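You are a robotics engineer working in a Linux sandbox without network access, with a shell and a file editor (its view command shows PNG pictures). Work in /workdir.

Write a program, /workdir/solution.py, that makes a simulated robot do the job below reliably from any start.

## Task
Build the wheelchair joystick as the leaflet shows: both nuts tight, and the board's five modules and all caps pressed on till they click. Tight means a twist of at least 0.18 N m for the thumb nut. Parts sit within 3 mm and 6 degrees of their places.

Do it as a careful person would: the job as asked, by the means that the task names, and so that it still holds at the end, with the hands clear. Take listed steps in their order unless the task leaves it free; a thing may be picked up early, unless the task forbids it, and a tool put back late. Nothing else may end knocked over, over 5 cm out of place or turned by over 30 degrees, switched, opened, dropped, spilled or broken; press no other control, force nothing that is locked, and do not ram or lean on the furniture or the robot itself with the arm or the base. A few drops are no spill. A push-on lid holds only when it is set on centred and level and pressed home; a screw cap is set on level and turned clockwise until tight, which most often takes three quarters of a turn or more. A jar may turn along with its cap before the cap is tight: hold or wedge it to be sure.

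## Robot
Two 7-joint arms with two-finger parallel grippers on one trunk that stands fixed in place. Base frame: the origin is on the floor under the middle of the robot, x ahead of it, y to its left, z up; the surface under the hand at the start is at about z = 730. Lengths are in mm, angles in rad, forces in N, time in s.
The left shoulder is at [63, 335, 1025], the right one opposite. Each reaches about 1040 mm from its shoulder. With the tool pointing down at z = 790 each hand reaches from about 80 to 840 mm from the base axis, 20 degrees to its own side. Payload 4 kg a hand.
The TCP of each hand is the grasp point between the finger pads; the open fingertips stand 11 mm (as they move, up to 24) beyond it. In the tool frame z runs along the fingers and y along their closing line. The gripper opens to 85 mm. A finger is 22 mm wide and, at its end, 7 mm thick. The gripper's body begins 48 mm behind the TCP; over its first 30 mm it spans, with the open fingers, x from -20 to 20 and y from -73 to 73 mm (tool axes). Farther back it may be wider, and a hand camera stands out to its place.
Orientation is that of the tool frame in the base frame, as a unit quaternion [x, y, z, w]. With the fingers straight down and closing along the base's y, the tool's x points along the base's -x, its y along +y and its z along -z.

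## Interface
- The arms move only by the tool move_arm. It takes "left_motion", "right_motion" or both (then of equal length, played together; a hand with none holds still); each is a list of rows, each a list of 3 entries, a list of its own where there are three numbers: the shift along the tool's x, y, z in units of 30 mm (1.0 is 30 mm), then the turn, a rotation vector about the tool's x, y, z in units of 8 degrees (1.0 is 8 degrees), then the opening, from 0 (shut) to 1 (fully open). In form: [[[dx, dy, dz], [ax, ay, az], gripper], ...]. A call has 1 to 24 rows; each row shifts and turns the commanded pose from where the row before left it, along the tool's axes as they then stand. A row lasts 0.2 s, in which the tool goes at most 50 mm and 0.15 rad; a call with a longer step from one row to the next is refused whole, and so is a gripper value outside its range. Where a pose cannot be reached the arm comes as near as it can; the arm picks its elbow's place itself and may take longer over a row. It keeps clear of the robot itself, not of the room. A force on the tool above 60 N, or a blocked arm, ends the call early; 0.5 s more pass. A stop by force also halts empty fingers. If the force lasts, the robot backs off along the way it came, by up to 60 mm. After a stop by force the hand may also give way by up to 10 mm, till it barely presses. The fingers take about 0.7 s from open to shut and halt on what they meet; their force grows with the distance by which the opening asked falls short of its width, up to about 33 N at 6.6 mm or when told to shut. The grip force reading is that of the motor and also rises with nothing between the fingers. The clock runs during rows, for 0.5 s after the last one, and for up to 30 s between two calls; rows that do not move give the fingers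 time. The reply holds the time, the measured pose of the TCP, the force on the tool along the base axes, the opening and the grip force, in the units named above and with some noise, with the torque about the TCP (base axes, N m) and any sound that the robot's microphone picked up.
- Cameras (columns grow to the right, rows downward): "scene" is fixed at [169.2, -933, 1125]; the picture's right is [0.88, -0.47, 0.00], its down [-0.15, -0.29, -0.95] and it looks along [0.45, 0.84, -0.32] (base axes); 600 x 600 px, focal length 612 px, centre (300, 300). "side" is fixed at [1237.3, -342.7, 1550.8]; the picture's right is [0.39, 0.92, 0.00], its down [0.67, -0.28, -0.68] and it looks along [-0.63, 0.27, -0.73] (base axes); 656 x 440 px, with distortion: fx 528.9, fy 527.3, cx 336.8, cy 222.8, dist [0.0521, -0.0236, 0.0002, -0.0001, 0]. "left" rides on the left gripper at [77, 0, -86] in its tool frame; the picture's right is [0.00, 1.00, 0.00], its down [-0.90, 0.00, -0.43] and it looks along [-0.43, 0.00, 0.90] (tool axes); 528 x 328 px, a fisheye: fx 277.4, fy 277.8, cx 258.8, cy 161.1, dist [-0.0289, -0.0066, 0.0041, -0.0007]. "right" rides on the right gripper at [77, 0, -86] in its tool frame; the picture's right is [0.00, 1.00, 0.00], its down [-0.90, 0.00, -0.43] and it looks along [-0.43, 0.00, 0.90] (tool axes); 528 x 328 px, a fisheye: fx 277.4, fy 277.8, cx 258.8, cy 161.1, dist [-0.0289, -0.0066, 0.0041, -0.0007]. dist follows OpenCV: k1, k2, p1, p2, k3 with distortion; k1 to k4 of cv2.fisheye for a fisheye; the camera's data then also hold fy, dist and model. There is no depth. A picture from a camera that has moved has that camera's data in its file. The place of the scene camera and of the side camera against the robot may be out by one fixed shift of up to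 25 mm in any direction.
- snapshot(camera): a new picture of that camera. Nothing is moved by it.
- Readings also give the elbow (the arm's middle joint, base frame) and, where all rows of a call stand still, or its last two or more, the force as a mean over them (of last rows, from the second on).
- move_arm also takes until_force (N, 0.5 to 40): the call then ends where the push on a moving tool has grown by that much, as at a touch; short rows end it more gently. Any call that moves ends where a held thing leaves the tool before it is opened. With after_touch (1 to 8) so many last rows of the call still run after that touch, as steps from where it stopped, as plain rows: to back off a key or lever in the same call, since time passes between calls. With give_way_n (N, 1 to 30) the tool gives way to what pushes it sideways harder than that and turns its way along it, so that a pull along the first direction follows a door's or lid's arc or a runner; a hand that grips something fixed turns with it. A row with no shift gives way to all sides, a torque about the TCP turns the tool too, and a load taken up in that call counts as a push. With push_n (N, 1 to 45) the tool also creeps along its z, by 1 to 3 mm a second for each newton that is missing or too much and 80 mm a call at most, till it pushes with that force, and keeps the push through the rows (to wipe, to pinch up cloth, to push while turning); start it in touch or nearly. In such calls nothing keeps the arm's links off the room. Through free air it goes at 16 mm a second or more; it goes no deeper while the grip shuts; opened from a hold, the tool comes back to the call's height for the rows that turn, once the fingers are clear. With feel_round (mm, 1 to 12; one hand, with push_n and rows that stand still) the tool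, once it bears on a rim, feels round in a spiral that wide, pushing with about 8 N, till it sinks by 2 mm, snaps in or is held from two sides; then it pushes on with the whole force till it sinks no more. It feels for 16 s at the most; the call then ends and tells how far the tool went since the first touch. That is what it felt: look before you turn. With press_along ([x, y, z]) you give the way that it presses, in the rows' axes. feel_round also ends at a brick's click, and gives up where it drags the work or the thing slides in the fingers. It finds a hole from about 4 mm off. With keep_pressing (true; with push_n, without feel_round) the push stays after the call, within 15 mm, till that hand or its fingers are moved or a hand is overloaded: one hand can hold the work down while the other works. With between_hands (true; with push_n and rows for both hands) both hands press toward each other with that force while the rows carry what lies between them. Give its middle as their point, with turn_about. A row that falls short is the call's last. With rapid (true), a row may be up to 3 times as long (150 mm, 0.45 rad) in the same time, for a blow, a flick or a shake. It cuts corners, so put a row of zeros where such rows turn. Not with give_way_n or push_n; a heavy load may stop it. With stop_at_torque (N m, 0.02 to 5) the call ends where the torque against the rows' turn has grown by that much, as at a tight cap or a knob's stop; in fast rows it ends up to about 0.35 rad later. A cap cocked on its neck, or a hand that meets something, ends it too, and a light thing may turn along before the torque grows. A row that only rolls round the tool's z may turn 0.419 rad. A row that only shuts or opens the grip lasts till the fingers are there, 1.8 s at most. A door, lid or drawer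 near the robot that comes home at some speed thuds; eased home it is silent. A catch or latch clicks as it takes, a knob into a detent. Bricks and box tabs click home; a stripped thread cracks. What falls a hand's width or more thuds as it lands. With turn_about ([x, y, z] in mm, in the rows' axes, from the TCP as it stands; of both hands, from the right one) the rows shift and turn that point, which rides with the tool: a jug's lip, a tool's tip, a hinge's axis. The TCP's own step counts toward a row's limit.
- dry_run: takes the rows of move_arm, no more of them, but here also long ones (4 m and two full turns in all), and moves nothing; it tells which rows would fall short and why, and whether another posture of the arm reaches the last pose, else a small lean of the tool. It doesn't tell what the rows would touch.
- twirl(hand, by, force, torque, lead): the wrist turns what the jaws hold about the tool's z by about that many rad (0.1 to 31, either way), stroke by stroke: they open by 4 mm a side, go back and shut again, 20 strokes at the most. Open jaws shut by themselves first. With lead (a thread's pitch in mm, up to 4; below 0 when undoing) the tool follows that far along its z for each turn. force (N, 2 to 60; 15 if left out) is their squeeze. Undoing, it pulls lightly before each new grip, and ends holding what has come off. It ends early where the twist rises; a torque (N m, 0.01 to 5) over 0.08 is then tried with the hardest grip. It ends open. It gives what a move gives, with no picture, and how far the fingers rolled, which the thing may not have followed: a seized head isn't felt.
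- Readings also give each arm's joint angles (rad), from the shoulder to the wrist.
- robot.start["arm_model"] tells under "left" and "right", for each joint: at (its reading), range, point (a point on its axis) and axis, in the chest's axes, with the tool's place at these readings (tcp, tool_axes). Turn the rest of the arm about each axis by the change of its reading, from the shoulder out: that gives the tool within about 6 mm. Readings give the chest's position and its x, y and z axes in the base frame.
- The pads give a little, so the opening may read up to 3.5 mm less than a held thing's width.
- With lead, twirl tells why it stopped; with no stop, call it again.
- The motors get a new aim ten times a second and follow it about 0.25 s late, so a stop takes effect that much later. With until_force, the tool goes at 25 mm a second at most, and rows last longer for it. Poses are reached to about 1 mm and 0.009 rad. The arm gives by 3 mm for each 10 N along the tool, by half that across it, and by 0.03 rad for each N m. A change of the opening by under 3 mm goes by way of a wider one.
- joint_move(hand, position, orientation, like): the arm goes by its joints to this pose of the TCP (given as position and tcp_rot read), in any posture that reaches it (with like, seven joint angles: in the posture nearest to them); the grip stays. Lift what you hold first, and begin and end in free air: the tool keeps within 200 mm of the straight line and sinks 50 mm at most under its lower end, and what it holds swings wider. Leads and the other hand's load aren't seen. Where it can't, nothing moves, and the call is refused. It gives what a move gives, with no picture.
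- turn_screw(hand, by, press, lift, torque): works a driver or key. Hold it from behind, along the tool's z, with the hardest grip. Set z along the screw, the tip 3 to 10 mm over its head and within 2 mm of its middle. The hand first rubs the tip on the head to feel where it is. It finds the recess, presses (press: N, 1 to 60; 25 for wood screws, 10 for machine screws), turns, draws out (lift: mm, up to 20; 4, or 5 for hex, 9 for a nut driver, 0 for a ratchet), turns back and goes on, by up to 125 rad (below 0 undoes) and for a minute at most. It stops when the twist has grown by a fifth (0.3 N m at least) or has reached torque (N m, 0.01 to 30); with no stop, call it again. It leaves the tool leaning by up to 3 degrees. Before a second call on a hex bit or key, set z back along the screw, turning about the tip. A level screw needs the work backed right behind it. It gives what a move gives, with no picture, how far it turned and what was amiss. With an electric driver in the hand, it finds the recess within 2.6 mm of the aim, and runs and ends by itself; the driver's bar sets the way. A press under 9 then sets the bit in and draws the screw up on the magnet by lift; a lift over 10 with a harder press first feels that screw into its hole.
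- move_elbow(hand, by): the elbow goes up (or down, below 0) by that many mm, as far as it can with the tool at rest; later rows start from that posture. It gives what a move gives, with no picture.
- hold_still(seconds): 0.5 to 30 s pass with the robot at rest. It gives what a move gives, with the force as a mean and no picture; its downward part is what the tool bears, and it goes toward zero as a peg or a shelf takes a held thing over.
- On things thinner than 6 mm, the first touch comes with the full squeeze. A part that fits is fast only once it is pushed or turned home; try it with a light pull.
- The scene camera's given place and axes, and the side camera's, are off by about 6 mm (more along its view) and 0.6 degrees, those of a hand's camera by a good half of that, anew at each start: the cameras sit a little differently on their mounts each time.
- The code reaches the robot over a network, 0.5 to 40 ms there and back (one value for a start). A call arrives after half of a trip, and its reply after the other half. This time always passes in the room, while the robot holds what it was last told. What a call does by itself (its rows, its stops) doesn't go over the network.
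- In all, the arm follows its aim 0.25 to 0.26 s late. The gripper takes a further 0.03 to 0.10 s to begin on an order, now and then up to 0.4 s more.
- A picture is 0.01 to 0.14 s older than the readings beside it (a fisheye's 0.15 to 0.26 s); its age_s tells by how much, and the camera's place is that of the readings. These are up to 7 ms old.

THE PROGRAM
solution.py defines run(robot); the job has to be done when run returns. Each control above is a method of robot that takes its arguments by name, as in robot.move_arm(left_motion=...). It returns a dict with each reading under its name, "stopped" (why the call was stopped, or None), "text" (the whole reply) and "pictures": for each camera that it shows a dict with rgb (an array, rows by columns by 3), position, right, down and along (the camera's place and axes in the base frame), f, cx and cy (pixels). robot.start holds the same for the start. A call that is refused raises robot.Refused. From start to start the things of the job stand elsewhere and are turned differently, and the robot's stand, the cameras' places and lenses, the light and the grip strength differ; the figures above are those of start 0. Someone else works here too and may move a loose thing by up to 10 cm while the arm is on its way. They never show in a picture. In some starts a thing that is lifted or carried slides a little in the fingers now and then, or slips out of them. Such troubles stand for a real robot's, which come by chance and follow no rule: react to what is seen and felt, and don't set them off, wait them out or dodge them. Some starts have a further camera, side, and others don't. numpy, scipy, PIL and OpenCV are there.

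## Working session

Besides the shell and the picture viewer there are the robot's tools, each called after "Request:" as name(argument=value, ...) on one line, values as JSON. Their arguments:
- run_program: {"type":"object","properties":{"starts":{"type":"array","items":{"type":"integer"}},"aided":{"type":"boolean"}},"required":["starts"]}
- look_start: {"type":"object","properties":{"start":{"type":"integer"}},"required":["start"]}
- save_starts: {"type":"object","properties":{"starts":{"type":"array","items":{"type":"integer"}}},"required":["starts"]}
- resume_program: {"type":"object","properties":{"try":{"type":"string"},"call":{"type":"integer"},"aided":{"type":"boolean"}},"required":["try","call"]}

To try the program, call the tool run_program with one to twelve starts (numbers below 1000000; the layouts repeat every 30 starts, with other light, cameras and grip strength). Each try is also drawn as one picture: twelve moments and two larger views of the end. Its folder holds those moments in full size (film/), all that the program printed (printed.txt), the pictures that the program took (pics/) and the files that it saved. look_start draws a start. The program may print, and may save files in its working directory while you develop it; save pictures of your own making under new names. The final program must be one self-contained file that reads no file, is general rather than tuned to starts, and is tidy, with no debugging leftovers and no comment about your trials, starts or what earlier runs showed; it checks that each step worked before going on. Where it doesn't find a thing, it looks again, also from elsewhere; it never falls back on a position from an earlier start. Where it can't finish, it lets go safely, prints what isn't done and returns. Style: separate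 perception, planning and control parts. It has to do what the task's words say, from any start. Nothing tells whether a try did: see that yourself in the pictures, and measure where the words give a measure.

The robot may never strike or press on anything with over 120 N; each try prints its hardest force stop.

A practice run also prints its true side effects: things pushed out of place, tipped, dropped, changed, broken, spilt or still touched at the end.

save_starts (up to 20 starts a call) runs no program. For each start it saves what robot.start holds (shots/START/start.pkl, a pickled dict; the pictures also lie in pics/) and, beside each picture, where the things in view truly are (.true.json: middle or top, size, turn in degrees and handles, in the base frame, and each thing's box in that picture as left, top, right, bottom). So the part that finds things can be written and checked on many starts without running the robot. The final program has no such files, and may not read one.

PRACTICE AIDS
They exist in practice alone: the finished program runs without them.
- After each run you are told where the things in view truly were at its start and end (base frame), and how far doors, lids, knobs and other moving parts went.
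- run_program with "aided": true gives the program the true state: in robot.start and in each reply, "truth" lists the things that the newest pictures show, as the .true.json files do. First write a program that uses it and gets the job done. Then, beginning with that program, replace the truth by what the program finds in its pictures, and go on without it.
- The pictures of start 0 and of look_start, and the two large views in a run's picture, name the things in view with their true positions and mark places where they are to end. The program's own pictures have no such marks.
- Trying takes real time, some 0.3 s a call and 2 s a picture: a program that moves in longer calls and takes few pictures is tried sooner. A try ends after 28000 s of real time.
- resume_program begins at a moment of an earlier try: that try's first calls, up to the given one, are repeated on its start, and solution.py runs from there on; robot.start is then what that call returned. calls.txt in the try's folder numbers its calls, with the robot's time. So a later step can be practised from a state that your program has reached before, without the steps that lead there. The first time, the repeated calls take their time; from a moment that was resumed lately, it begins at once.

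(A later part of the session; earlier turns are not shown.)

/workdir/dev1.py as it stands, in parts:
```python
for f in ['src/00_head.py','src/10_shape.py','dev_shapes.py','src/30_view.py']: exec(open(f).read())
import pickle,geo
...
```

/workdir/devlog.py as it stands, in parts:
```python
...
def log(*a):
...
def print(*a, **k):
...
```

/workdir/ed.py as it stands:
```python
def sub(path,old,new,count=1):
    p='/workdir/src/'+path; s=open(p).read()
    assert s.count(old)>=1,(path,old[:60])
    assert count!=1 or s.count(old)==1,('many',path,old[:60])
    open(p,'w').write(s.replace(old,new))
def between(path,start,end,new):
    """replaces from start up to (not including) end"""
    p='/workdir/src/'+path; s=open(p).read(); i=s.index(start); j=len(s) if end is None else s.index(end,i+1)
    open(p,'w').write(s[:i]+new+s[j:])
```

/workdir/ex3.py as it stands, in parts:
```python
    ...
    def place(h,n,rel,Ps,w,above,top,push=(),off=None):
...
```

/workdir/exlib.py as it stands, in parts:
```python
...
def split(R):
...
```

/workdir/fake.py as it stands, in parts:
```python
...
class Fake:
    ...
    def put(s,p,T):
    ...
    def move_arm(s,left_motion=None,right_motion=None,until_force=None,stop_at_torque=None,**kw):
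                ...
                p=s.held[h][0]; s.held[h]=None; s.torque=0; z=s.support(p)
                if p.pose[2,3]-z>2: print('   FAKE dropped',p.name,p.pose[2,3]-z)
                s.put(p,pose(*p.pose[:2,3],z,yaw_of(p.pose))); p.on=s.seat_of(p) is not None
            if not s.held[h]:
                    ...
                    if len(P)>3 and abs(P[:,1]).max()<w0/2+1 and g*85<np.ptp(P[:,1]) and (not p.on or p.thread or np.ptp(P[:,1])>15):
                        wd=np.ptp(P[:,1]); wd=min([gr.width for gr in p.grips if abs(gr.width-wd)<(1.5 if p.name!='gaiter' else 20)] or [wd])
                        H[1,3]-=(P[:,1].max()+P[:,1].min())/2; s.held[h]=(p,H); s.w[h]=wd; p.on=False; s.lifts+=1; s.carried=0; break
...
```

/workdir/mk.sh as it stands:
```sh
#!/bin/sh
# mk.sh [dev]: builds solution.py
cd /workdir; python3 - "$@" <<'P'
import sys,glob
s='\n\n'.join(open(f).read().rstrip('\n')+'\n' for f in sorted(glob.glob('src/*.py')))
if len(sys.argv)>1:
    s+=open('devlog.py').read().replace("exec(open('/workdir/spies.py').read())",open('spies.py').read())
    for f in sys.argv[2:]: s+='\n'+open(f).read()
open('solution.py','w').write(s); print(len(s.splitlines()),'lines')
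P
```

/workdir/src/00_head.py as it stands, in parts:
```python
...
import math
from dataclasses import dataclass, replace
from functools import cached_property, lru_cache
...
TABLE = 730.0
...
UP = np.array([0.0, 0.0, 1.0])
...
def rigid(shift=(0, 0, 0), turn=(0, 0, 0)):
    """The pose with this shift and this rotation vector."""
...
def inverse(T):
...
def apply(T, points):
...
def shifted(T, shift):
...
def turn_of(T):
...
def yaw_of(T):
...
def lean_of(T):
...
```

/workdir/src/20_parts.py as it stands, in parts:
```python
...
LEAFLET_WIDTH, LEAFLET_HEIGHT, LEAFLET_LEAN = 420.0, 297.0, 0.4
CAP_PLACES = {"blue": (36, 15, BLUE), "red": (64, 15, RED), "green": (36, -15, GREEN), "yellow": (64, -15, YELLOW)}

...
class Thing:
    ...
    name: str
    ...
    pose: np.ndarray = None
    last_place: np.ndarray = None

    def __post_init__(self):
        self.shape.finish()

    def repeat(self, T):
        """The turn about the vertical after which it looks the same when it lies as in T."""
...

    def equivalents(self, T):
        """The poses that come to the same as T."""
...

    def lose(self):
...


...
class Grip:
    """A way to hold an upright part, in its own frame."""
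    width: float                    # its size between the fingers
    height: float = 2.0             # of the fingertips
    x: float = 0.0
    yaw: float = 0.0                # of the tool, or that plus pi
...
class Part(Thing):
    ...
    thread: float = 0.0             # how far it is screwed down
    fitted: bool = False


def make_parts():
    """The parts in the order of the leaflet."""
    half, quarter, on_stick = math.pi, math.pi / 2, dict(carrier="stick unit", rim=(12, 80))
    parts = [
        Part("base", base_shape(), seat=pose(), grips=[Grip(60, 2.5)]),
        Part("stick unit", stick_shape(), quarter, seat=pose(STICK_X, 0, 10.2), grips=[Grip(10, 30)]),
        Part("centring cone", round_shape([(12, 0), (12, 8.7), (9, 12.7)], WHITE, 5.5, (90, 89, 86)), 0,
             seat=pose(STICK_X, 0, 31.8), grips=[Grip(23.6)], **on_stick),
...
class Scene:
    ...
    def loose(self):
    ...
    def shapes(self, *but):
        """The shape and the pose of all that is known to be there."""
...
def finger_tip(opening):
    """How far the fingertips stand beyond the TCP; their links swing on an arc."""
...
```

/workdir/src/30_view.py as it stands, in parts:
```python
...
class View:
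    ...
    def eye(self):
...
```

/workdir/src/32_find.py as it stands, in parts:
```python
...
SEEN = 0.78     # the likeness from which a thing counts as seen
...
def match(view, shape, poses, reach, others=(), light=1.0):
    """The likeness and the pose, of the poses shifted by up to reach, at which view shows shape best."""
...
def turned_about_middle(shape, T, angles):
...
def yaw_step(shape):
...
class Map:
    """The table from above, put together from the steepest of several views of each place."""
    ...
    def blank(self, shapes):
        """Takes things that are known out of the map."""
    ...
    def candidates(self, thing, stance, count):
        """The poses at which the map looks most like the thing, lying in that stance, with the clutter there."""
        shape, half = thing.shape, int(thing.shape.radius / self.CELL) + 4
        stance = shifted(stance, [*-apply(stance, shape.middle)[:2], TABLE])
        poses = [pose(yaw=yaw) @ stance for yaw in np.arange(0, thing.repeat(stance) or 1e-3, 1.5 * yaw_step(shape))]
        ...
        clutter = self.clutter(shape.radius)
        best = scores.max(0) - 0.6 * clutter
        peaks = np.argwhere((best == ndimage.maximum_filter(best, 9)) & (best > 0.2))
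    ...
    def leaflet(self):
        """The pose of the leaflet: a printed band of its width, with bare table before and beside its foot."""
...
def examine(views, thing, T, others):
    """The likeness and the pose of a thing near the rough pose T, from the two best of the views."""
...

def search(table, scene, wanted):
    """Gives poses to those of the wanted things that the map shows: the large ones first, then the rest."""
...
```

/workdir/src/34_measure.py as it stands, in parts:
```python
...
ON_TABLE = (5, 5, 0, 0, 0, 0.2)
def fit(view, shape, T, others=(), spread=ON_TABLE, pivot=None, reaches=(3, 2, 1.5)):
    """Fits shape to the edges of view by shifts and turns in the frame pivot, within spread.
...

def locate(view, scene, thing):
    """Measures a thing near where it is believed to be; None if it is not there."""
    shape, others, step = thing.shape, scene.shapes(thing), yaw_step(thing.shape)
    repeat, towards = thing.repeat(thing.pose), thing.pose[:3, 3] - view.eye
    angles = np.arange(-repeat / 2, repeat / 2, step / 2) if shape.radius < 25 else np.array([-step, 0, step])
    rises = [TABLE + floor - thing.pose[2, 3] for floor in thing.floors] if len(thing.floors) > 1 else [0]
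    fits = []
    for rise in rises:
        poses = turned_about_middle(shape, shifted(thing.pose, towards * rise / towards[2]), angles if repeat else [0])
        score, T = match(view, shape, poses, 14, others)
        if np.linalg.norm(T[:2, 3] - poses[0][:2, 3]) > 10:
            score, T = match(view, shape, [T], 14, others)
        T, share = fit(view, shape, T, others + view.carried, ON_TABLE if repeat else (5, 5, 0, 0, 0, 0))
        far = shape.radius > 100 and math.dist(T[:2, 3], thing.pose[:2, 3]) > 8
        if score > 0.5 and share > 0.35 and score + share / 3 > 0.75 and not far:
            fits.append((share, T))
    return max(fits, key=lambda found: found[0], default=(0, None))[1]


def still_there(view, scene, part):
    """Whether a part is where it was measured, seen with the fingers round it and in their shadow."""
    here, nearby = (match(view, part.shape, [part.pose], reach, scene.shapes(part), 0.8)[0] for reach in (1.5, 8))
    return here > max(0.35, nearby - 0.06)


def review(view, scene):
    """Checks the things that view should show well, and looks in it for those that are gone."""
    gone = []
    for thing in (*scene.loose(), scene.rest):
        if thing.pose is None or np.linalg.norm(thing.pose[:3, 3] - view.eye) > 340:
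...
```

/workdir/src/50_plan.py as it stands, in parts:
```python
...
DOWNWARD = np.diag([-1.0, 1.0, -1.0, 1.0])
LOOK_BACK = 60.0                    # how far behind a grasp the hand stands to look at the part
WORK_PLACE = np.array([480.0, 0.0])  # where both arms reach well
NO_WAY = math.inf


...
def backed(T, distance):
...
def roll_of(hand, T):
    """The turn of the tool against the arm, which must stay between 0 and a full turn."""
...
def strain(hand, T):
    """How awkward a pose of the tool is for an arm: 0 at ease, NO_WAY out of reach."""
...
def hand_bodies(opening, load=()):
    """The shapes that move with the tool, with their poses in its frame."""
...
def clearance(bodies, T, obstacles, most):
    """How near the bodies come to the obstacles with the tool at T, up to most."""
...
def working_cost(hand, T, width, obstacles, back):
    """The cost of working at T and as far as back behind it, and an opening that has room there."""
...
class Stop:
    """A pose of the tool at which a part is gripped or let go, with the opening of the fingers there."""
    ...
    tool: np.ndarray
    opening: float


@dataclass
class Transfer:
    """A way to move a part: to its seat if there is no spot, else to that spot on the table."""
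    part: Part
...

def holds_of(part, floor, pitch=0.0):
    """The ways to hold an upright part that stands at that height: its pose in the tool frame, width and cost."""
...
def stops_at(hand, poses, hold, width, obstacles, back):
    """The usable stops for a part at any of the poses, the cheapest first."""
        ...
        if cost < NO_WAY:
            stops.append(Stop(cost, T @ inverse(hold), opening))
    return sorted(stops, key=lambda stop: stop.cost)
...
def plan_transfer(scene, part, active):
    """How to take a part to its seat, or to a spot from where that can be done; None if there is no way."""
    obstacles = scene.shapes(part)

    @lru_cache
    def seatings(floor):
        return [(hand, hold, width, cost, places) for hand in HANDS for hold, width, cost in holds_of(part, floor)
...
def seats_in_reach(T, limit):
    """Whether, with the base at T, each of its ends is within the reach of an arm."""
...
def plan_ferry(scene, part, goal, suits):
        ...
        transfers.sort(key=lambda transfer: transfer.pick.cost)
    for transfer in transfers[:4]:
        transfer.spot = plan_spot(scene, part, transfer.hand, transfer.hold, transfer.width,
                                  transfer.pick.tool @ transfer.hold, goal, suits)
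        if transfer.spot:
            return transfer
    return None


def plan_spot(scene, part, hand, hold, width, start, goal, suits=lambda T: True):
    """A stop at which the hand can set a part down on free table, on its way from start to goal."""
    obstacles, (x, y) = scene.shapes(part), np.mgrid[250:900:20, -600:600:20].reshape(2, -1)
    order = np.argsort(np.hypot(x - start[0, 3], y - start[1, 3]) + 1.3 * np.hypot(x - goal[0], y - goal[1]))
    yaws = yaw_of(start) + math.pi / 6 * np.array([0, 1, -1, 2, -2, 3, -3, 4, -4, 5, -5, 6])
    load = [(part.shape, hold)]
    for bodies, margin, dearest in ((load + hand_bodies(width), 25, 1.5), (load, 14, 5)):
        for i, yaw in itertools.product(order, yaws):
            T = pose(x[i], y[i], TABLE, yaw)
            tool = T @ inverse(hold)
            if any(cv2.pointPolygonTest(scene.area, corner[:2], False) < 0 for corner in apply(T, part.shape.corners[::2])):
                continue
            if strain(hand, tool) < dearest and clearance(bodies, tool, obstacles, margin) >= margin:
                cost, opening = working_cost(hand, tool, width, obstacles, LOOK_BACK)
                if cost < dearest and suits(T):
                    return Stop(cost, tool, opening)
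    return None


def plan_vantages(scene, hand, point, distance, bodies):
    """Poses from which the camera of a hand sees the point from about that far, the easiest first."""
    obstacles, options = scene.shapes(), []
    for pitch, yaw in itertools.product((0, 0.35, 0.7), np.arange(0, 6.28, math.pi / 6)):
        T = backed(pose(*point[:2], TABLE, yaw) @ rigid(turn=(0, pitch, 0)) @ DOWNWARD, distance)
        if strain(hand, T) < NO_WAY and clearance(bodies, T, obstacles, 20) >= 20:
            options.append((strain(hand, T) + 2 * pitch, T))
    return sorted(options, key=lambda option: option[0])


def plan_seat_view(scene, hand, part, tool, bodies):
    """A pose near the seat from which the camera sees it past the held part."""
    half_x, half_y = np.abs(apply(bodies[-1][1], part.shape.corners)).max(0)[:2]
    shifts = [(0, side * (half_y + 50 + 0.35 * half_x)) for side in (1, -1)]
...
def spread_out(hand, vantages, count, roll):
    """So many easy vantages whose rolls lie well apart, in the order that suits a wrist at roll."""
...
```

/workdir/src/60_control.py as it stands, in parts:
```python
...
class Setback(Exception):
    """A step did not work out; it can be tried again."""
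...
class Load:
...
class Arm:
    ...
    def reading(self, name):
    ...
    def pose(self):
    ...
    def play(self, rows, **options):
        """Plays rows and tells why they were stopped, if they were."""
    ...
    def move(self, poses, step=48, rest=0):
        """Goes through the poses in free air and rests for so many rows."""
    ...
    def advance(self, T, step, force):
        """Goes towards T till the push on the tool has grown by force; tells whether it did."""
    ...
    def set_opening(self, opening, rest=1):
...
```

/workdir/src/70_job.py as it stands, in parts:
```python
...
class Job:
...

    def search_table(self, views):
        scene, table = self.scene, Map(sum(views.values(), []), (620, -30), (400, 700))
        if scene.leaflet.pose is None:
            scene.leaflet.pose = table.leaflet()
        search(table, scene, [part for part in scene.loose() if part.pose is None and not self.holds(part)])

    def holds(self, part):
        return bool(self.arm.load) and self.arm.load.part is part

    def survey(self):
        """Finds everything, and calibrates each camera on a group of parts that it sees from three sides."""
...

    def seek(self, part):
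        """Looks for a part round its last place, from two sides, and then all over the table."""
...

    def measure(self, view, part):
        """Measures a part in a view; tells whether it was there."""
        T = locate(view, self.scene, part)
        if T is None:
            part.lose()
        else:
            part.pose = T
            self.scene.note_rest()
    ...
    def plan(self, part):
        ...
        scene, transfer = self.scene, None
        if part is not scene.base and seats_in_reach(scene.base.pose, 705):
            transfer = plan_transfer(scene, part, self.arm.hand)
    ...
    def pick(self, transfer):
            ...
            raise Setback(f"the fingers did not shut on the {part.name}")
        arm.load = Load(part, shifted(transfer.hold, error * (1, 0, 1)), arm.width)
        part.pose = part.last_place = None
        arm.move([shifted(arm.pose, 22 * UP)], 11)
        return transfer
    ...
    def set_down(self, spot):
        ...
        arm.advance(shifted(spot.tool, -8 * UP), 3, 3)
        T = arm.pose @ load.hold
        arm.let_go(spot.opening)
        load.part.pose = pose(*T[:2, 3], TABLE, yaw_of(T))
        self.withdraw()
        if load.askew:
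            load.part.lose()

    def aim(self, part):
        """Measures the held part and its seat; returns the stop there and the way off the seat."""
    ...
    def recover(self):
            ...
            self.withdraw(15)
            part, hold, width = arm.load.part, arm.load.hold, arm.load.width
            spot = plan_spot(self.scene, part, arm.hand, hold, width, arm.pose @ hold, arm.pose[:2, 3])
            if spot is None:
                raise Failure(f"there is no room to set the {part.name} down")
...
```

```bash
cd /workdir && export OMP_NUM_THREADS=1 OPENBLAS_NUM_THREADS=1 && cp -r src src_016
cat > e1.py <<'E'
from ed import *
sub('00_head.py','from dataclasses import dataclass, replace','from dataclasses import dataclass, field, replace')
sub('20_parts.py','''    last_place: np.ndarray = None

''','''    last_place: np.ndarray = None   # where it was lost, if it has been since it was last held
    ruled_out: list = field(default_factory=list)   # places where a close look did not show it

''')
sub('20_parts.py','''    def repeat(self, T):''','''    def stances(self):
        """The ways in which it may lie on the table, at the origin."""
        return [pose(z=TABLE + floor) for floor in self.floors]

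    def resting(self, T):
        """The stance that has the turn of T."""
        turn = rigid(turn=turn_of(T))
        return shifted(turn, UP * (TABLE - apply(turn, self.shape.points)[:, 2].min()))

    def repeat(self, T):''')
sub('20_parts.py','''    fitted: bool = False

''','''    fitted: bool = False

    def stances(self):
        """A small or slender part that has been lost may also lie on a side or on its top."""
        small, slender = self.shape.radius < 25, self.shape.high[2] > 4 * self.shape.high[0]
        sides = [(math.pi / 2, yaw) for yaw in sorted({grip.yaw for grip in self.grips})] * (small or slender)
        fallen = (sides + [(math.pi, 0)] * small) * (self.last_place is not None)
        return super().stances() + [self.resting(rigid(turn=(0, tilt, 0)) @ pose(yaw=yaw)) for tilt, yaw in fallen]

''')
# ---- finding
sub('32_find.py','''[*-apply(stance, shape.middle)[:2], TABLE])''','''[*-apply(stance, shape.middle)[:2], 0])''')
sub('32_find.py','scores.max(0) - 0.6 * clutter','scores.max(0) - 0.45 * clutter')
between('32_find.py','def search(table',None,'''def guesses_for(table, thing, known):
    """The likeness and the pose of the thing at each place where the map suggests it."""
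    guesses = []
    for rank, stance in enumerate(thing.stances()):
        for T, clutter in table.candidates(thing, stance, 3 if rank else 5):
            score, T = examine(table.views, thing, T, known)
            doubted = any(math.dist(place, T[:2, 3]) < 30 for place in thing.ruled_out)
            guesses.append((score - 0.2 * max(0, clutter - 0.15) - 0.05 * bool(rank) - 0.1 * doubted, T))
    return guesses


def search(table, scene, wanted):
    """Gives poses to those of the wanted things that the map shows: the large ones first, then the rest."""
    wanted = sorted(wanted, key=lambda thing: -thing.shape.radius)
    small = [thing for thing in wanted if thing.shape.radius < 40]
    for group in [[thing] for thing in wanted if thing not in small] + [small] * bool(small):
        known = scene.shapes()
        table.blank(known)
        places, best = [], {}
        for row, thing in enumerate(group):
            for score, T in guesses_for(table, thing, known):
                middle = apply(T, thing.shape.middle)[:2]
                column = next((i for i, place in enumerate(places) if math.dist(place, middle) < 15), len(places))
                places += [middle] * (column == len(places))
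                if score > best.get((row, column), (SEEN,))[0]:
                    best[row, column] = score, T
        scores = np.zeros((len(group), len(places)))
        for key, (score, _) in best.items():
            scores[key] = score - SEEN + 0.05
        for row, column in zip(*linear_sum_assignment(scores, maximize=True)):
            if (row, column) in best:
                group[row].pose = best[row, column][1]


def hints(table, scene, part):
    """Up to three places on the table that are worth a closer look for a part that was not found."""
    table.blank(scene.shapes())
    places = []
    for _, T in sorted(guesses_for(table, part, scene.shapes()), key=lambda guess: -guess[0]):
        if cv2.pointPolygonTest(scene.area, T[:2, 3], True) > -200 and all(math.dist(T[:3, 3], p) > 60 for p in places):
            places.append(T[:3, 3])
    return places[:3]
''')
between('34_measure.py','def locate(','def still_there','''def locate(view, scene, thing):
    """Measures a thing near where it is believed to be; None if it is not there."""
    shape, others, step = thing.shape, scene.shapes(thing), yaw_step(thing.shape)
    towards = apply(thing.pose, shape.middle) - view.eye

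    def in_line(T):
        middle = apply(T, shape.middle)
        return shifted(T, view.eye + towards * (middle[2] - view.eye[2]) / towards[2] - middle)

    if shape.radius < 25:
        families = [turned_about_middle(shape, stance, np.arange(0, thing.repeat(stance) or 1e-3, step / 2))
                    for stance in thing.stances()]
    else:
        rises = [TABLE + floor - thing.pose[2, 3] for floor in thing.floors] if len(thing.floors) > 1 else [0]
        angles = (-step, 0, step) if thing.repeat(thing.pose) else (0,)
        families = [turned_about_middle(shape, shifted(thing.pose, UP * rise), angles) for rise in rises]
    fits = []
    for family in families:
        score, T = match(view, shape, [in_line(T) for T in family], 14, others)
        if np.linalg.norm((apply(T, shape.middle) - apply(thing.pose, shape.middle))[:2]) > 10:
            score, T = match(view, shape, [T], 14, others)
        T, share = fit(view, shape, T, others + view.carried, ON_TABLE if thing.repeat(T) else (5, 5, 0, 0, 0, 0))
        far = shape.radius > 100 and math.dist(T[:2, 3], thing.pose[:2, 3]) > 8
        if score > 0.5 and share > 0.35 and score + share / 3 > 0.75 and not far:
            fits.append((score + share, T))
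    return max(fits, key=lambda found: found[0], default=(0, None))[1]


''')
# ---- planning
sub('50_plan.py','''    opening: float


@dataclass
class Transfer''','''    opening: float
    place: np.ndarray               # the pose of the part there


@dataclass
class Transfer''')
sub('50_plan.py','Stop(cost, T @ inverse(hold), opening)','Stop(cost, T @ inverse(hold), opening, T)')
sub('50_plan.py','Stop(cost, tool, opening)','Stop(cost, tool, opening, T)')
sub('50_plan.py','''    obstacles = scene.shapes(part)

    @lru_cache
''','''    if lean_of(part.pose) > 0.3:
        return plan_righting(scene, part)
    obstacles = scene.shapes(part)

    @lru_cache
''')
between('50_plan.py','    for transfer in transfers[:4]:','def plan_vantages','''    for transfer in transfers[:4]:
        transfer.spot = plan_spot(scene, part, transfer.hand, transfer.hold, transfer.width,
                                  shifted(part.pose, UP * (TABLE - part.pose[2, 3])), goal, suits)
        if transfer.spot:
            return transfer
    return None


def turning_holds(part, T, pitch, turn):
    """Ways to hold a fallen part at T with the tool at that pitch, and to turn it about the fingers' closing line.

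    Gives the part's pose in the tool frame, its width, and its pose when it lies on the table again.
    """
    middle, widths = apply(T, part.shape.middle), {grip.yaw: grip.width for grip in part.grips}
    for same, (yaw, width), flip in itertools.product(part.equivalents(T), widths.items(), (0, math.pi)):
        closing = (same @ pose(yaw=yaw + flip))[:3, 1]
        after = part.resting(rigid(turn=turn * closing) @ T)
        if abs(closing[2]) > 0.1 or (turn and after[2, 2] < T[2, 2] + 0.5):
            continue
        tips = pose(*middle, math.atan2(-closing[0], closing[1])) @ rigid(turn=(0, pitch, 0)) @ DOWNWARD @ pose(z=6)
        for lying in (np.eye(4), after @ inverse(T)):
            lowest = apply(lying @ tips, [(-11, 0, 0), (11, 0, 0)])[:, 2].min()
            tips = shifted(tips, lying[2, :3] * max(0, TABLE + 2 - lowest))
        yield inverse(backed(tips, finger_tip(width))) @ T, width, shifted(after, [*T[:2, 3], 0])


def plan_righting(scene, part):
    """How to turn a fallen part a quarter nearer to upright, or else to lay it where that can be done."""
    obstacles = scene.shapes(part)

    def picks(T, ways):
        options = [(pick.cost + abs(pitch), Transfer(part, hand, pick, hold, width), after)
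                   for pitch, turn in ways for hold, width, after in turning_holds(part, T, pitch, turn)
                   for hand in HANDS for pick in stops_at(hand, [T], hold, width, obstacles, LOOK_BACK)]
        return sorted(options, key=lambda option: option[0])

    def suits(T):
        return any(cost < 1.5 for cost, *_ in picks(T, QUARTER_TURNS[:1]))

    for ways, test in ((QUARTER_TURNS, lambda T: True), ([(0, 0), (0.35, 0)], suits)):
        for _, transfer, after in picks(part.pose, ways)[:3]:
            transfer.spot = plan_spot(scene, part, transfer.hand, transfer.hold, transfer.width, after, WORK_PLACE, test)
            if transfer.spot:
                return transfer
    return None


def plan_spot(scene, part, hand, hold, width, start, goal, suits=lambda T: True):
    """A stop at which the hand can set a part down on free table, lying as at start, on its way to goal."""
    obstacles, (x, y) = scene.shapes(part), np.mgrid[250:900:20, -600:600:20].reshape(2, -1)
    order = np.argsort(np.hypot(x - start[0, 3], y - start[1, 3]) + 1.3 * np.hypot(x - goal[0], y - goal[1]))
    yaws = math.pi / 6 * np.array([0, 1, -1, 2, -2, 3, -3, 4, -4, 5, -5, 6])
    load, stance = [(part.shape, hold)], shifted(start, [*-start[:2, 3], 0])
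    for bodies, margin, dearest in ((load + hand_bodies(width), 25, 1.5), (load, 14, 5)):
        for i, yaw in itertools.product(order, yaws):
            T = pose(x[i], y[i], 0, yaw) @ stance
            tool = T @ inverse(hold)
            if any(cv2.pointPolygonTest(scene.area, corner[:2], False) < 0 for corner in apply(T, part.shape.corners)):
                continue
            if strain(hand, tool) < dearest and clearance(bodies, tool, obstacles, margin) >= margin:
                cost, opening = working_cost(hand, tool, width, obstacles, LOOK_BACK)
                if cost < dearest and suits(T):
                    return Stop(cost, tool, opening, T)
    return None


''')
sub('50_plan.py','NO_WAY = math.inf\n','''QUARTER_TURNS = [(-0.55, math.pi / 2), (0.98, -math.pi / 2)]     # the tool's pitch at the grasp, and its change
NO_WAY = math.inf
''')
# ---- control / job
sub('60_control.py','''    width: float
    askew''','''    width: float
    place: np.ndarray               # a pose in which it could lie on the table
    askew''')
between('70_job.py','    def search_table(','    def holds','''    def search_table(self, views):
        scene, table = self.scene, Map(sum(views.values(), []), (620, -30), (400, 700))
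        if scene.leaflet.pose is None:
            scene.leaflet.pose = table.leaflet()
        search(table, scene, [part for part in scene.loose() if part.pose is None])
        return table

''')
between('70_job.py','    def holds','    def survey','')
between('70_job.py','    def seek(','    def measure(','''    def look_round(self, part, place, radius, distance):
        """Looks for a part within radius of a place, from two sides; tells whether it was found."""
        scene, views, hands = self.scene, [], [self.arm.hand] if self.arm.load else HANDS
        options = {hand: plan_vantages(scene, hand, place, distance, self.arm.bodies) for hand in hands}
        self.use(min(hands, key=lambda h: options[h][0][0] + (h != self.arm.hand) if options[h] else NO_WAY))
        for T in spread_out(self.arm.hand, options[self.arm.hand], 2, self.arm.roll):
            self.travel(T, None if self.arm.load else 85, rest=3)
            views.append(self.arm.look())
            search(Map(views, place, (radius + part.shape.radius,) * 2), scene, [part])
            if part.pose is not None:
                return True
        return False

    def seek(self, part):
        """Looks for a part round its last place, then all over the table, then closely at whatever might be it."""
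        if part.last_place is not None and self.look_round(part, part.last_place, 150, 190):
            return
        if self.arm.load:
            raise Setback(f"the {part.name} is not where it was")
        self.park()
        table = self.search_table(self.overview())
        if part.pose is None and not any(self.look_round(part, at, 60, 110) for at in hints(table, self.scene, part)):
            raise Failure(f"the {part.name} was not found")

''')
sub('70_job.py','''        if T is None:
            part.lose()
''','''        if T is None:
            part.ruled_out.append(part.pose[:2, 3])
            part.lose()
''')
sub('70_job.py','''        arm.load = Load(part, shifted(transfer.hold, error * (1, 0, 1)), arm.width)
        part.pose = part.last_place = None
''','''        place = transfer.spot.place if transfer.spot else pose(*part.pose[:2, 3], TABLE, yaw_of(part.pose))
        arm.load = Load(part, shifted(transfer.hold, error * (1, 0, 1)), arm.width, place)
        part.pose, part.last_place, part.ruled_out = None, None, []
''')
between('70_job.py','        T = arm.pose @ load.hold\n        arm.let_go','    def aim','''        arm.let_go(spot.opening)
        load.part.pose, load.part.last_place = spot.place, spot.place[:3, 3]
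        self.withdraw()
        if load.askew:
            load.part.lose()

''')
between('70_job.py','            part, hold, width = arm.load.part','            if spot is None','''            load, here = arm.load, arm.pose[:2, 3]
            part, start = load.part, shifted(load.place, [*here - load.place[:2, 3], 0])
            spot = plan_spot(self.scene, part, arm.hand, load.hold, load.width, start, here)
''')
sub('70_job.py','''        if part is not scene.base and seats_in_reach(scene.base.pose, 705):''','''        if part is not scene.base and seats_in_reach(scene.base.pose, 705):''')
E
python3 e1.py; cat > x2.py <<'E'
def _topple(self, part, times):
    """lays a part down by the reverse of the righting move"""
    sc = self.scene
    for k in range(times):
        if part.pose is None: self.seek(part)
        def plan(p):
            opts = []
            widths = {g.yaw: g.width for g in part.grips}
            T = part.pose; middle = apply(T, part.shape.middle)
            for same, (yaw, width), flip in itertools.product(part.equivalents(T), list(widths.items())[:1], (0, math.pi)):
                closing = (same @ pose(yaw=yaw + flip))[:3, 1]; after = part.resting(rigid(turn=math.pi / 2 * closing) @ T)
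                if abs(closing[2]) > 0.1 or after[2, 2] > T[2, 2] - 0.5: continue
                tips = pose(*middle, math.atan2(-closing[0], closing[1])) @ rigid(turn=(0, -0.55, 0)) @ DOWNWARD @ pose(z=6)
                for lying in (np.eye(4), after @ inverse(T)):
                    tips = shifted(tips, lying[2, :3] * max(0, TABLE + 2 - apply(lying @ tips, [(-11, 0, 0), (11, 0, 0)])[:, 2].min()))
                hold = inverse(backed(tips, finger_tip(width))) @ T
                for hand in HANDS:
                    for pick in stops_at(hand, [T], hold, width, sc.shapes(part), LOOK_BACK):
                        opts.append((pick.cost + 0.3 * (hand != self.arm.hand) + 0.1 * abs(roll_of(hand, pick.tool) - math.pi), Transfer(part, hand, pick, hold, width), shifted(after, [*T[:2, 3], 0])))
            for _, t, after in sorted(opts, key=lambda o: o[0])[:3]:
                t.spot = plan_spot(sc, part, t.hand, t.hold, t.width, after, WORK_PLACE)
                if t.spot: return t
            raise Setback('no way to topple')
        self.plan = plan
        try: self.set_down(self.pick(plan(part)).spot)
        finally: del self.plan
        part.lose()
def _right(self, part):
    troubled = False
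    for _ in range(6):
        try:
            if troubled: self.recover()
            troubled = False
            if part.pose is None: self.seek(part)
            if lean_of(part.pose) < 0.3: return print('upright', part.name)
            self.set_down(self.pick(self.plan(part)).spot); part.lose()
        except Setback as e: print('Setback', e); troubled = True
def _lane_topple(self, names):
    for n, times in names:
        part = self.scene.part(n)
        try:
            _topple(self, part, times); print('toppled', n, times)
        except Setback as e: print('Setback (toppling)', n, e); self.recover()
        try: _right(self, part)
        except Failure as e: print('Failure', e)
def _tighten(self, first, stroke, wide):
    arm = self.arm; second = _S.setdefault('nuts', 0); _S['nuts'] += 1
    def yaw(tag):
        arm.look(); t = [t for t in _S['truth'] if 'nut' in t['name'] and math.dist(t['centre'][:2], arm.pose[:2, 3]) < 14]
        log('XX %s yaw %s' % (tag, t[0]['yaw'] if t else None))
    def back(w=wide, to=None):
        arm.turn(roll_of(arm.hand, arm.pose) - roll_of(arm.hand, first) or 0.01, w, rest=1); arm.move([first if to is None else to], 5, rest=1)
    a = min(stroke, 2.4)
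    def rows(step, n): return [arm.row(turn=(0, 0, step))] * n
    def fast():
        for i in range(3): arm.turn(a, 0); back()
        yaw('fast')
    def medium():
        for i in range(2): arm.set_opening(0); arm.play(rows(0.15, int(a / 0.15))); back()
        yaw('medium')
    def rapid():
        for i in range(3): arm.set_opening(0); arm.play(rows(0.45, int(a / 0.45)), rapid=True); back()
        yaw('rapid')
    def flying():
        for i in range(4):
            back(wide + 12); arm.opening = 0; arm.play(rows(0.3 + 0.03 * i, int(a / 0.41))); back()
        yaw('flying')
    def jerks():
        arm.set_opening(0); arm.play((rows(0.2, 1) + [arm.row()]) * int(a / 0.2)); back(); yaw('jerks')
    def offset(dx, dy):
        for i in range(2):
            back(wide + 4, first @ pose(dx, dy)); arm.set_opening(0); arm.play(rows(0.3, 4)); back(wide + 4)
        yaw('offset %d %d' % (dx, dy))
    def high():
        for i in range(2): back(wide, shifted(first, UP * 6)); arm.turn(a, 0); back()
        yaw('high')
    def lean():
        for i in range(2): arm.set_opening(0); arm.play([arm.row(turn=(0.03, 0, 0))] + rows(0.3, 4)); back()
        yaw('lean')
    def top(push):
        up = shifted(first, UP * 16); back(wide, up); arm.set_opening(11, 2); arm.advance(shifted(up, -UP * 10), 2, 3)
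        arm.play([arm.row()] * 3 + rows(0.15, 6), push_n=push); T = arm.reading('wrist_torque')[2]; arm.move([shifted(arm.pose, UP * 15)], 5); back(wide, up); back(); yaw('top %d T%.2f' % (push, T))
    yaw('stopped'); fast(); fast()
    for f in ([medium, rapid, jerks, flying, high, lambda: offset(4, 0), lambda: offset(0, 2), lean, lambda: top(25), lambda: top(40)] if not second else
              [lambda: offset(0, 2), lambda: offset(-4, 0), flying, lean, high, rapid, jerks, fast, fast, lambda: top(30)]):
        try: f()
        except Setback as e: log('XX setback', e)
    return True
Job.tighten = _tighten
def _build(self):
    x = _S.get('lane') or self.arm.pose[0, 3]
    self.survey(); b = self.scene.base.pose
    near = lambda x, y: math.dist(b[:2, 3], (x, y)) < 12
    if near(583, -76):
        for n in ('cover', 'first thumb nut', 'second thumb nut'): self.install(self.scene.part(n))
    elif near(506, -24): _lane_topple(self, [('red cap', 1), ('fuse', 1), ('stick unit', 1), ('blue cap', 2), ('relay', 2)])
    elif near(543, -17): _lane_topple(self, [('first thumb nut', 1), ('radio module', 1), ('handle cap', 2), ('buzzer', 2), ('display', 1)])
    else: _lane_topple(self, [('centring cone', 2), ('second thumb nut', 2), ('fuse', 2), ('display', 2), ('radio module', 2)])
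Job.build = _build
E
python3 - <<'E'
s=open('/workdir/fake.py').read()
s=s.replace("s.put(p,pose(*p.pose[:2,3],z,yaw_of(p.pose))); p.on","s.put(p,pose(*p.pose[:2,3],z,yaw_of(p.pose)) if p.pose[2,2]>0.9 else shifted(p.resting(p.pose),[*p.pose[:2,3],0])); p.on")
s=s.replace("if p.pose[2,3]-z>2: print","if p.pose[2,2]>0.9 and p.pose[2,3]-z>2: print")
s=s.replace("wd=np.ptp(P[:,1]); wd=min(","wd=np.ptp(P[:,1]); wd=min(").replace("(1.5 if p.name!='gaiter' else 20)","(2.5 if p.name!='gaiter' else 20)")
open('/workdir/fake.py','w').write(s)
E
cat > t27.py <<'E'
exec(open('t13.py').read().split("if __name__=='__main__' and")[0])
_S={}; log=print
exec(open('x2.py').read().split('def _tighten')[0])
f,job=prepared(int(sys.argv[1]),1); t=time.time()
try: _lane_topple(job,eval(sys.argv[2]))
except Exception: traceback.print_exc()
print('cpu %.0f'%(time.time()-t),f.t,f.lifts,f.hits,[(p.name,round(lean_of(p.pose),2)) for p in f.sc.parts if lean_of(p.pose)>0.01])
E
(timeout 500 python3 t27.py 2 "[('red cap', 1), ('fuse', 1), ('stick unit', 1), ('buzzer', 2), ('relay', 2)]" > tmp/f0.txt 2>&1 & timeout 500 python3 t27.py 3 "[('first thumb nut', 1), ('radio module', 1), ('centring cone', 2), ('display', 1)]" > tmp/f2.txt 2>&1; wait); tail -n 22 tmp/f0.txt tmp/f2.txt
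```

```text
==> tmp/f0.txt <==
Traceback (most recent call last):
  File "/workdir/t27.py", line 5, in <module>
    try: _lane_topple(job,eval(sys.argv[2]))
         ~~~~~~~~~~~~^^^^^^^^^^^^^^^^^^^^^^^
  File "<string>", line 42, in _lane_topple
  File "<string>", line 25, in _topple
  File "/workdir/src/70_job.py", line 139, in pick
    there = self.measure(view, part)
  File "/workdir/src/70_job.py", line 111, in measure
    T = locate(view, self.scene, part)
  File "/workdir/src/34_measure.py", line 145, in locate
    for stance in thing.stances()]
                  ~~~~~~~~~~~~~^^
  File "/workdir/src/20_parts.py", line 147, in stances
    sides = [(math.pi / 2, yaw) for yaw in sorted({grip.yaw for grip in self.grips})] * (small or slender)
            ~~~~~~~~~~~~~~~~~~~~~~~~~~~~~~~~~~~~~~~~~~~~~~~~~~~~~~~~~~~~~~~~~~~~~~~~~~^~~~~~~~~~~~~~~~~~~~
TypeError: can't multiply sequence by non-int of type 'numpy.bool'
cpu 2 9.299999999999999 0 {} []

==> tmp/f2.txt <==
Traceback (most recent call last):
  File "/workdir/t27.py", line 5, in <module>
    try: _lane_topple(job,eval(sys.argv[2]))
         ~~~~~~~~~~~~^^^^^^^^^^^^^^^^^^^^^^^
  File "<string>", line 42, in _lane_topple
  File "<string>", line 25, in _topple
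  File "/workdir/src/70_job.py", line 139, in pick
    there = self.measure(view, part)
  File "/workdir/src/70_job.py", line 111, in measure
    T = locate(view, self.scene, part)
  File "/workdir/src/34_measure.py", line 145, in locate
    for stance in thing.stances()]
                  ~~~~~~~~~~~~~^^
  File "/workdir/src/20_parts.py", line 147, in stances
    sides = [(math.pi / 2, yaw) for yaw in sorted({grip.yaw for grip in self.grips})] * (small or slender)
            ~~~~~~~~~~~~~~~~~~~~~~~~~~~~~~~~~~~~~~~~~~~~~~~~~~~~~~~~~~~~~~~~~~~~~~~~~~^~~~~~~~~~~~~~~~~~~~
TypeError: can't multiply sequence by non-int of type 'numpy.bool'
cpu 4 8.100000000000003 0 {} []
```

```bash
cd /workdir && export OMP_NUM_THREADS=1 OPENBLAS_NUM_THREADS=1 && cat > e1.py <<'E'
from ed import *
between('20_parts.py','        small, slender =','        return super().stances()','''        small, slender, fallen = self.shape.radius < SMALL, self.shape.high[2] > 4 * self.shape.high[0], []
        if self.last_place is not None and (small or slender):
            fallen += [(math.pi / 2, yaw) for yaw in sorted({grip.yaw for grip in self.grips})]
            fallen += [(math.pi, 0)] if small else []
''')
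sub('20_parts.py','CAP_PLACES = ','SMALL = 25.0                        # the radius under which a part may fall over in any way\nCAP_PLACES = ')
sub('34_measure.py','shape.radius < 25','shape.radius < SMALL')
E
python3 e1.py; (timeout 500 python3 t27.py 2 "[('red cap', 1), ('fuse', 1), ('stick unit', 1), ('buzzer', 2), ('relay', 2)]" > tmp/f0.txt 2>&1 & timeout 500 python3 t27.py 3 "[('first thumb nut', 1), ('radio module', 1), ('centring cone', 2), ('display', 1)]" > tmp/f2.txt 2>&1; wait); tail -n 22 tmp/f0.txt tmp/f2.txt
```

```text
==> tmp/f0.txt <==
toppled red cap 1
upright red cap
toppled fuse 1
upright fuse
toppled stick unit 1
upright stick unit
Setback (toppling) buzzer no way to topple
upright buzzer
toppled relay 2
upright relay
cpu 82 315.9999999999929 11 {} [('red cap', 1.57)]

==> tmp/f2.txt <==
toppled first thumb nut 1
upright first thumb nut
toppled radio module 1
upright radio module
Setback (toppling) centring cone no way to topple
upright centring cone
toppled display 1
upright display
cpu 148 249.09999999999582 8 {} []
```

```bash
cd /workdir && export OMP_NUM_THREADS=1 OPENBLAS_NUM_THREADS=1 && python3 - <<'E'
s=open('x2.py').read()
s=s.replace("        if part.pose is None: self.seek(part)\n        def plan","        if part.pose is None: self.seek(part); _close(self, part)\n        def plan")
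s=s.replace("            if part.pose is None: self.seek(part)\n            if lean_of","            if part.pose is None: self.seek(part); _close(self, part)\n            if lean_of")
s='''def _close(self, part):
    arm = self.arm
    T = min(plan_vantages(self.scene, arm.hand, part.pose[:3, 3], 87, arm.bodies), key=lambda v: v[0] + 0.2 * abs(roll_of(arm.hand, v[1]) - arm.roll))[1]
    self.travel(T, 34, rest=3)
    if not self.measure(arm.look(), part): raise Setback('close look failed')
'''+s
open('x2.py','w').write(s)
E
(timeout 280 python3 t27.py 2 "[('red cap', 1), ('buzzer', 2)]" > tmp/f0.txt 2>&1 & timeout 280 python3 t27.py 3 "[('centring cone', 2), ('handle cap', 1)]" > tmp/f2.txt 2>&1; wait); tail -n 12 tmp/f0.txt tmp/f2.txt; ./mk.sh dev x2.py
```

```text
==> tmp/f0.txt <==
toppled red cap 1
upright red cap
toppled buzzer 2
upright buzzer
cpu 38 185.39999999999853 6 {'hit stick unit ': 165} []

==> tmp/f2.txt <==
Setback (toppling) centring cone no way to topple
upright centring cone
toppled handle cap 1
upright handle cap
cpu 25 131.8000000000008 4 {} []
2085 lines
```

Request:
run_program(starts=[4,8,12,14], aided=true)

```text
start 4: the program ran to its end; ended at 869 s after 433 calls; force stops 0; side effects: none; picture: runs/017_start4/film.png
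truly, at the start (base frame, mm): joystick base middle [583.0, -76.0, 760.0], turned 59.0 degrees; stick unit middle [432.0, -78.0, 777.0], turned -35.0 degrees; centring cone middle [469.0, 268.0, 736.0], turned -170.0 degrees; stick gaiter middle [762.0, -279.0, 745.0], turned -91.0 degrees; gaiter ring middle [704.0, -360.0, 735.0], turned 61.0 degrees; goalpost handle middle [875.0, -296.0, 748.0], turned 120.0 degrees; circuit board middle [609.0, 274.0, 748.0], turned -77.0 degrees; joystick cover middle [841.0, 285.0, 752.0], turned 15.0 degrees; handle cap middle [753.0, 8.0, 739.0], turned -14.0 degrees; plug-in fuse middle [397.0, 166.0, 739.0], turned -18.0 degrees; radio module middle [614.0, 387.0, 740.0], turned 34.0 degrees; buzzer middle [563.0, 105.0, 738.0], turned 117.0 degrees; relay middle [613.0, 174.0, 739.0], turned -39.0 degrees; display middle [659.0, 395.0, 744.0], turned 125.0 degrees; thumb nut middle [439.0, -17.0, 737.0], turned 50.0 degrees; thumb nut middle [654.0, -239.0, 737.0], turned 26.0 degrees
truly, at the end (base frame, mm): joystick base middle [581.0, -78.0, 760.0], turned 58.0 degrees; stick unit middle [432.0, -78.0, 777.0], turned -35.0 degrees; centring cone middle [469.0, 268.0, 736.0], turned -170.0 degrees; stick gaiter middle [762.0, -279.0, 745.0], turned -91.0 degrees; gaiter ring middle [704.0, -360.0, 735.0], turned 61.0 degrees; goalpost handle middle [875.0, -296.0, 748.0], turned 120.0 degrees; circuit board middle [609.0, 274.0, 748.0], turned -77.0 degrees; joystick cover middle [581.0, -78.0, 762.0], turned 58.0 degrees; handle cap middle [753.0, 8.0, 739.0], turned -14.0 degrees; plug-in fuse middle [397.0, 166.0, 739.0], turned -18.0 degrees; radio module middle [614.0, 387.0, 740.0], turned 34.0 degrees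; buzzer middle [563.0, 105.0, 738.0], turned 117.0 degrees; relay middle [613.0, 174.0, 739.0], turned -39.0 degrees; display middle [659.0, 395.0, 744.0], turned 125.0 degrees; thumb nut middle [527.0, -164.0, 785.0], turned -1.0 degrees; thumb nut middle [635.0, 8.0, 785.0], turned 51.0 degrees
The joystick is built.
time 868 calls 433 pics 52 cpu 78

start 8: the program ran to its end; ended at 519 s after 267 calls; force stops 0; side effects: none; picture: runs/017_start8/film.png
truly, at the start (base frame, mm): joystick base middle [506.0, -24.0, 760.0], turned -90.0 degrees; stick unit middle [676.0, 4.0, 777.0], turned 20.0 degrees; centring cone middle [327.0, -20.0, 736.0], turned -75.0 degrees; stick gaiter middle [341.0, -242.0, 745.0], turned -145.0 degrees; gaiter ring middle [416.0, -459.0, 735.0], turned 57.0 degrees; goalpost handle middle [814.0, -354.0, 748.0], turned -150.0 degrees; circuit board middle [454.0, 266.0, 748.0], turned -86.0 degrees; joystick cover middle [628.0, 188.0, 752.0], turned 71.0 degrees; handle cap middle [584.0, -252.0, 739.0], turned 93.0 degrees; plug-in fuse middle [588.0, 396.0, 739.0], turned 122.0 degrees; radio module middle [467.0, 442.0, 740.0], turned -140.0 degrees; buzzer middle [618.0, 433.0, 738.0], turned 174.0 degrees; relay middle [511.0, 140.0, 739.0], turned -78.0 degrees; display middle [550.0, 351.0, 744.0], turned 165.0 degrees; thumb nut middle [406.0, -4.0, 737.0], turned 104.0 degrees; thumb nut middle [460.0, -260.0, 737.0], turned 156.0 degrees
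truly, at the end (base frame, mm): 
toppled red cap 1
upright red cap
toppled fuse 1
upright fuse
Setback (toppling) stick unit the stick unit has been moved
upright stick unit
Setback (toppling) blue cap no way to topple
upright blue cap
Setback (toppling) relay the relay has to be reached in another way
Setback the fingers did not shut on the relay
Setback the fingers did not shut on the relay
Setback the fingers did not shut on the relay
Setback the fingers did not shut on the relay
Setback the fingers did not shut on the relay
The joystick is built.
time 519 calls 267 pics 57 cpu 157

start 12: the program ran to its end; ended at 753 s after 341 calls; force stops 0; side effects: none; picture: runs/017_start12/film.png
truly, at the start (base frame, mm): joystick base middle [543.0, -17.0, 760.0], turned 113.0 degrees; stick unit middle [396.0, 201.0, 777.0], turned 96.0 degrees; centring cone middle [336.0, -155.0, 736.0], turned 50.0 degrees; stick gaiter middle [461.0, -437.0, 745.0], turned 118.0 degrees; gaiter ring middle [413.0, -145.0, 735.0], turned -18.0 degrees; goalpost handle middle [617.0, -533.0, 748.0], turned -97.0 degrees; circuit board middle [479.0, 201.0, 748.0], turned -99.0 degrees; joystick cover middle [746.0, 277.0, 752.0], turned -11.0 degrees; handle cap middle [359.0, -541.0, 739.0], turned 2.0 degrees; plug-in fuse middle [608.0, 187.0, 739.0], turned -104.0 degrees; radio module middle [404.0, 64.0, 740.0], turned 170.0 degrees; buzzer middle [564.0, 328.0, 738.0], turned 103.0 degrees; relay middle [448.0, 372.0, 739.0], turned 113.0 degrees; display middle [349.0, 416.0, 744.0], turned 178.0 degrees; thumb nut middle [327.0, 71.0, 737.0], turned 119.0 degrees; thumb nut middle [533.0, -395.0, 737.0], turned -71.0 degrees
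truly, at the end (base frame, mm): joystick base middle [543.0, -17.0, 760.0], turned 113.0 degrees; stick unit middle [396.0, 201.0, 777.0], turned 96.0 degrees; centring cone middle [336.0, -155.0, 736.0], turned 50.0 degrees; stick gaiter middle [461.0, -437.0, 745.0], turned 118.0 degrees; gaiter ring middle [413.0, -145.0, 735.0], turned -18.0 degrees; goalpost handle middle [617.0, -533.0, 748.0], turned -97.0 degrees; circuit board middle [479.0, 201.0, 748.0], turned -99.0 degrees; joystick cover middle [746.0, 277.0, 752.0], turned -11.0 degrees; handle cap middle [430.0, -60.0, 739.0], turned 138.0 degrees; plug-in fuse middle [608.0, 187.0, 739.0], turned -104.0 degrees; radio module middle [442.0, 40.0, 734.0], turned 118.0 degrees; buzzer middle [408.0, 19.0, 738.0], turned 170.0 degrees; relay middle [448.0, 372.0, 739.0], turned 113.0 degrees; display middle [410.0, 101.0, 744.0], turned 57.0 degrees; thumb nut middle [327.0, 71.0, 737.0], turned 119.0 degrees; thumb nut middle [471.0, -20.0, 737.0], turned 96.0 degrees
toppled first thumb nut 1
Setback the first thumb nut has to be reached in another way
upright first thumb nut
toppled radio module 1
Setback (toppling) handle cap the fingers did not shut on the handle cap
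upright handle cap
toppled buzzer 2
upright buzzer
toppled display 1
upright display
The joystick is built.
time 753 calls 341 pics 73 cpu 166

start 14: the program ran to its end; ended at 562 s after 228 calls; force stops 0; side effects: none; picture: runs/017_start14/film.png
truly, at the start (base frame, mm): joystick base middle [459.0, 4.0, 760.0], turned -90.0 degrees; stick unit middle [319.0, 65.0, 777.0], turned -122.0 degrees; centring cone middle [275.0, -173.0, 736.0], turned -145.0 degrees; stick gaiter middle [567.0, -311.0, 745.0], turned -164.0 degrees; gaiter ring middle [536.0, -413.0, 735.0], turned 47.0 degrees; goalpost handle middle [403.0, -212.0, 748.0], turned -119.0 degrees; circuit board middle [457.0, 293.0, 748.0], turned -81.0 degrees; joystick cover middle [585.0, 152.0, 752.0], turned -110.0 degrees; handle cap middle [358.0, -308.0, 739.0], turned 73.0 degrees; plug-in fuse middle [573.0, 314.0, 739.0], turned 148.0 degrees; radio module middle [262.0, 136.0, 740.0], turned 108.0 degrees; buzzer middle [389.0, 201.0, 738.0], turned 122.0 degrees; relay middle [387.0, 115.0, 739.0], turned -100.0 degrees; display middle [385.0, 488.0, 744.0], turned -93.0 degrees; thumb nut middle [404.0, -379.0, 737.0], turned -79.0 degrees; thumb nut middle [279.0, -110.0, 737.0], turned 109.0 degrees
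truly, at the end (base frame, mm): 
Setback (toppling) centring cone the fingers did not shut on the centring cone
upright centring cone
toppled second thumb nut 2
upright second thumb nut
Setback (toppling) fuse no way to topple
upright fuse
toppled display 2
upright display
Setback (toppling) radio module no way to topple
Setback the radio module has been moved
Failure the radio module was not found
The joystick is built.
time 562 calls 228 pics 60 cpu 186
```

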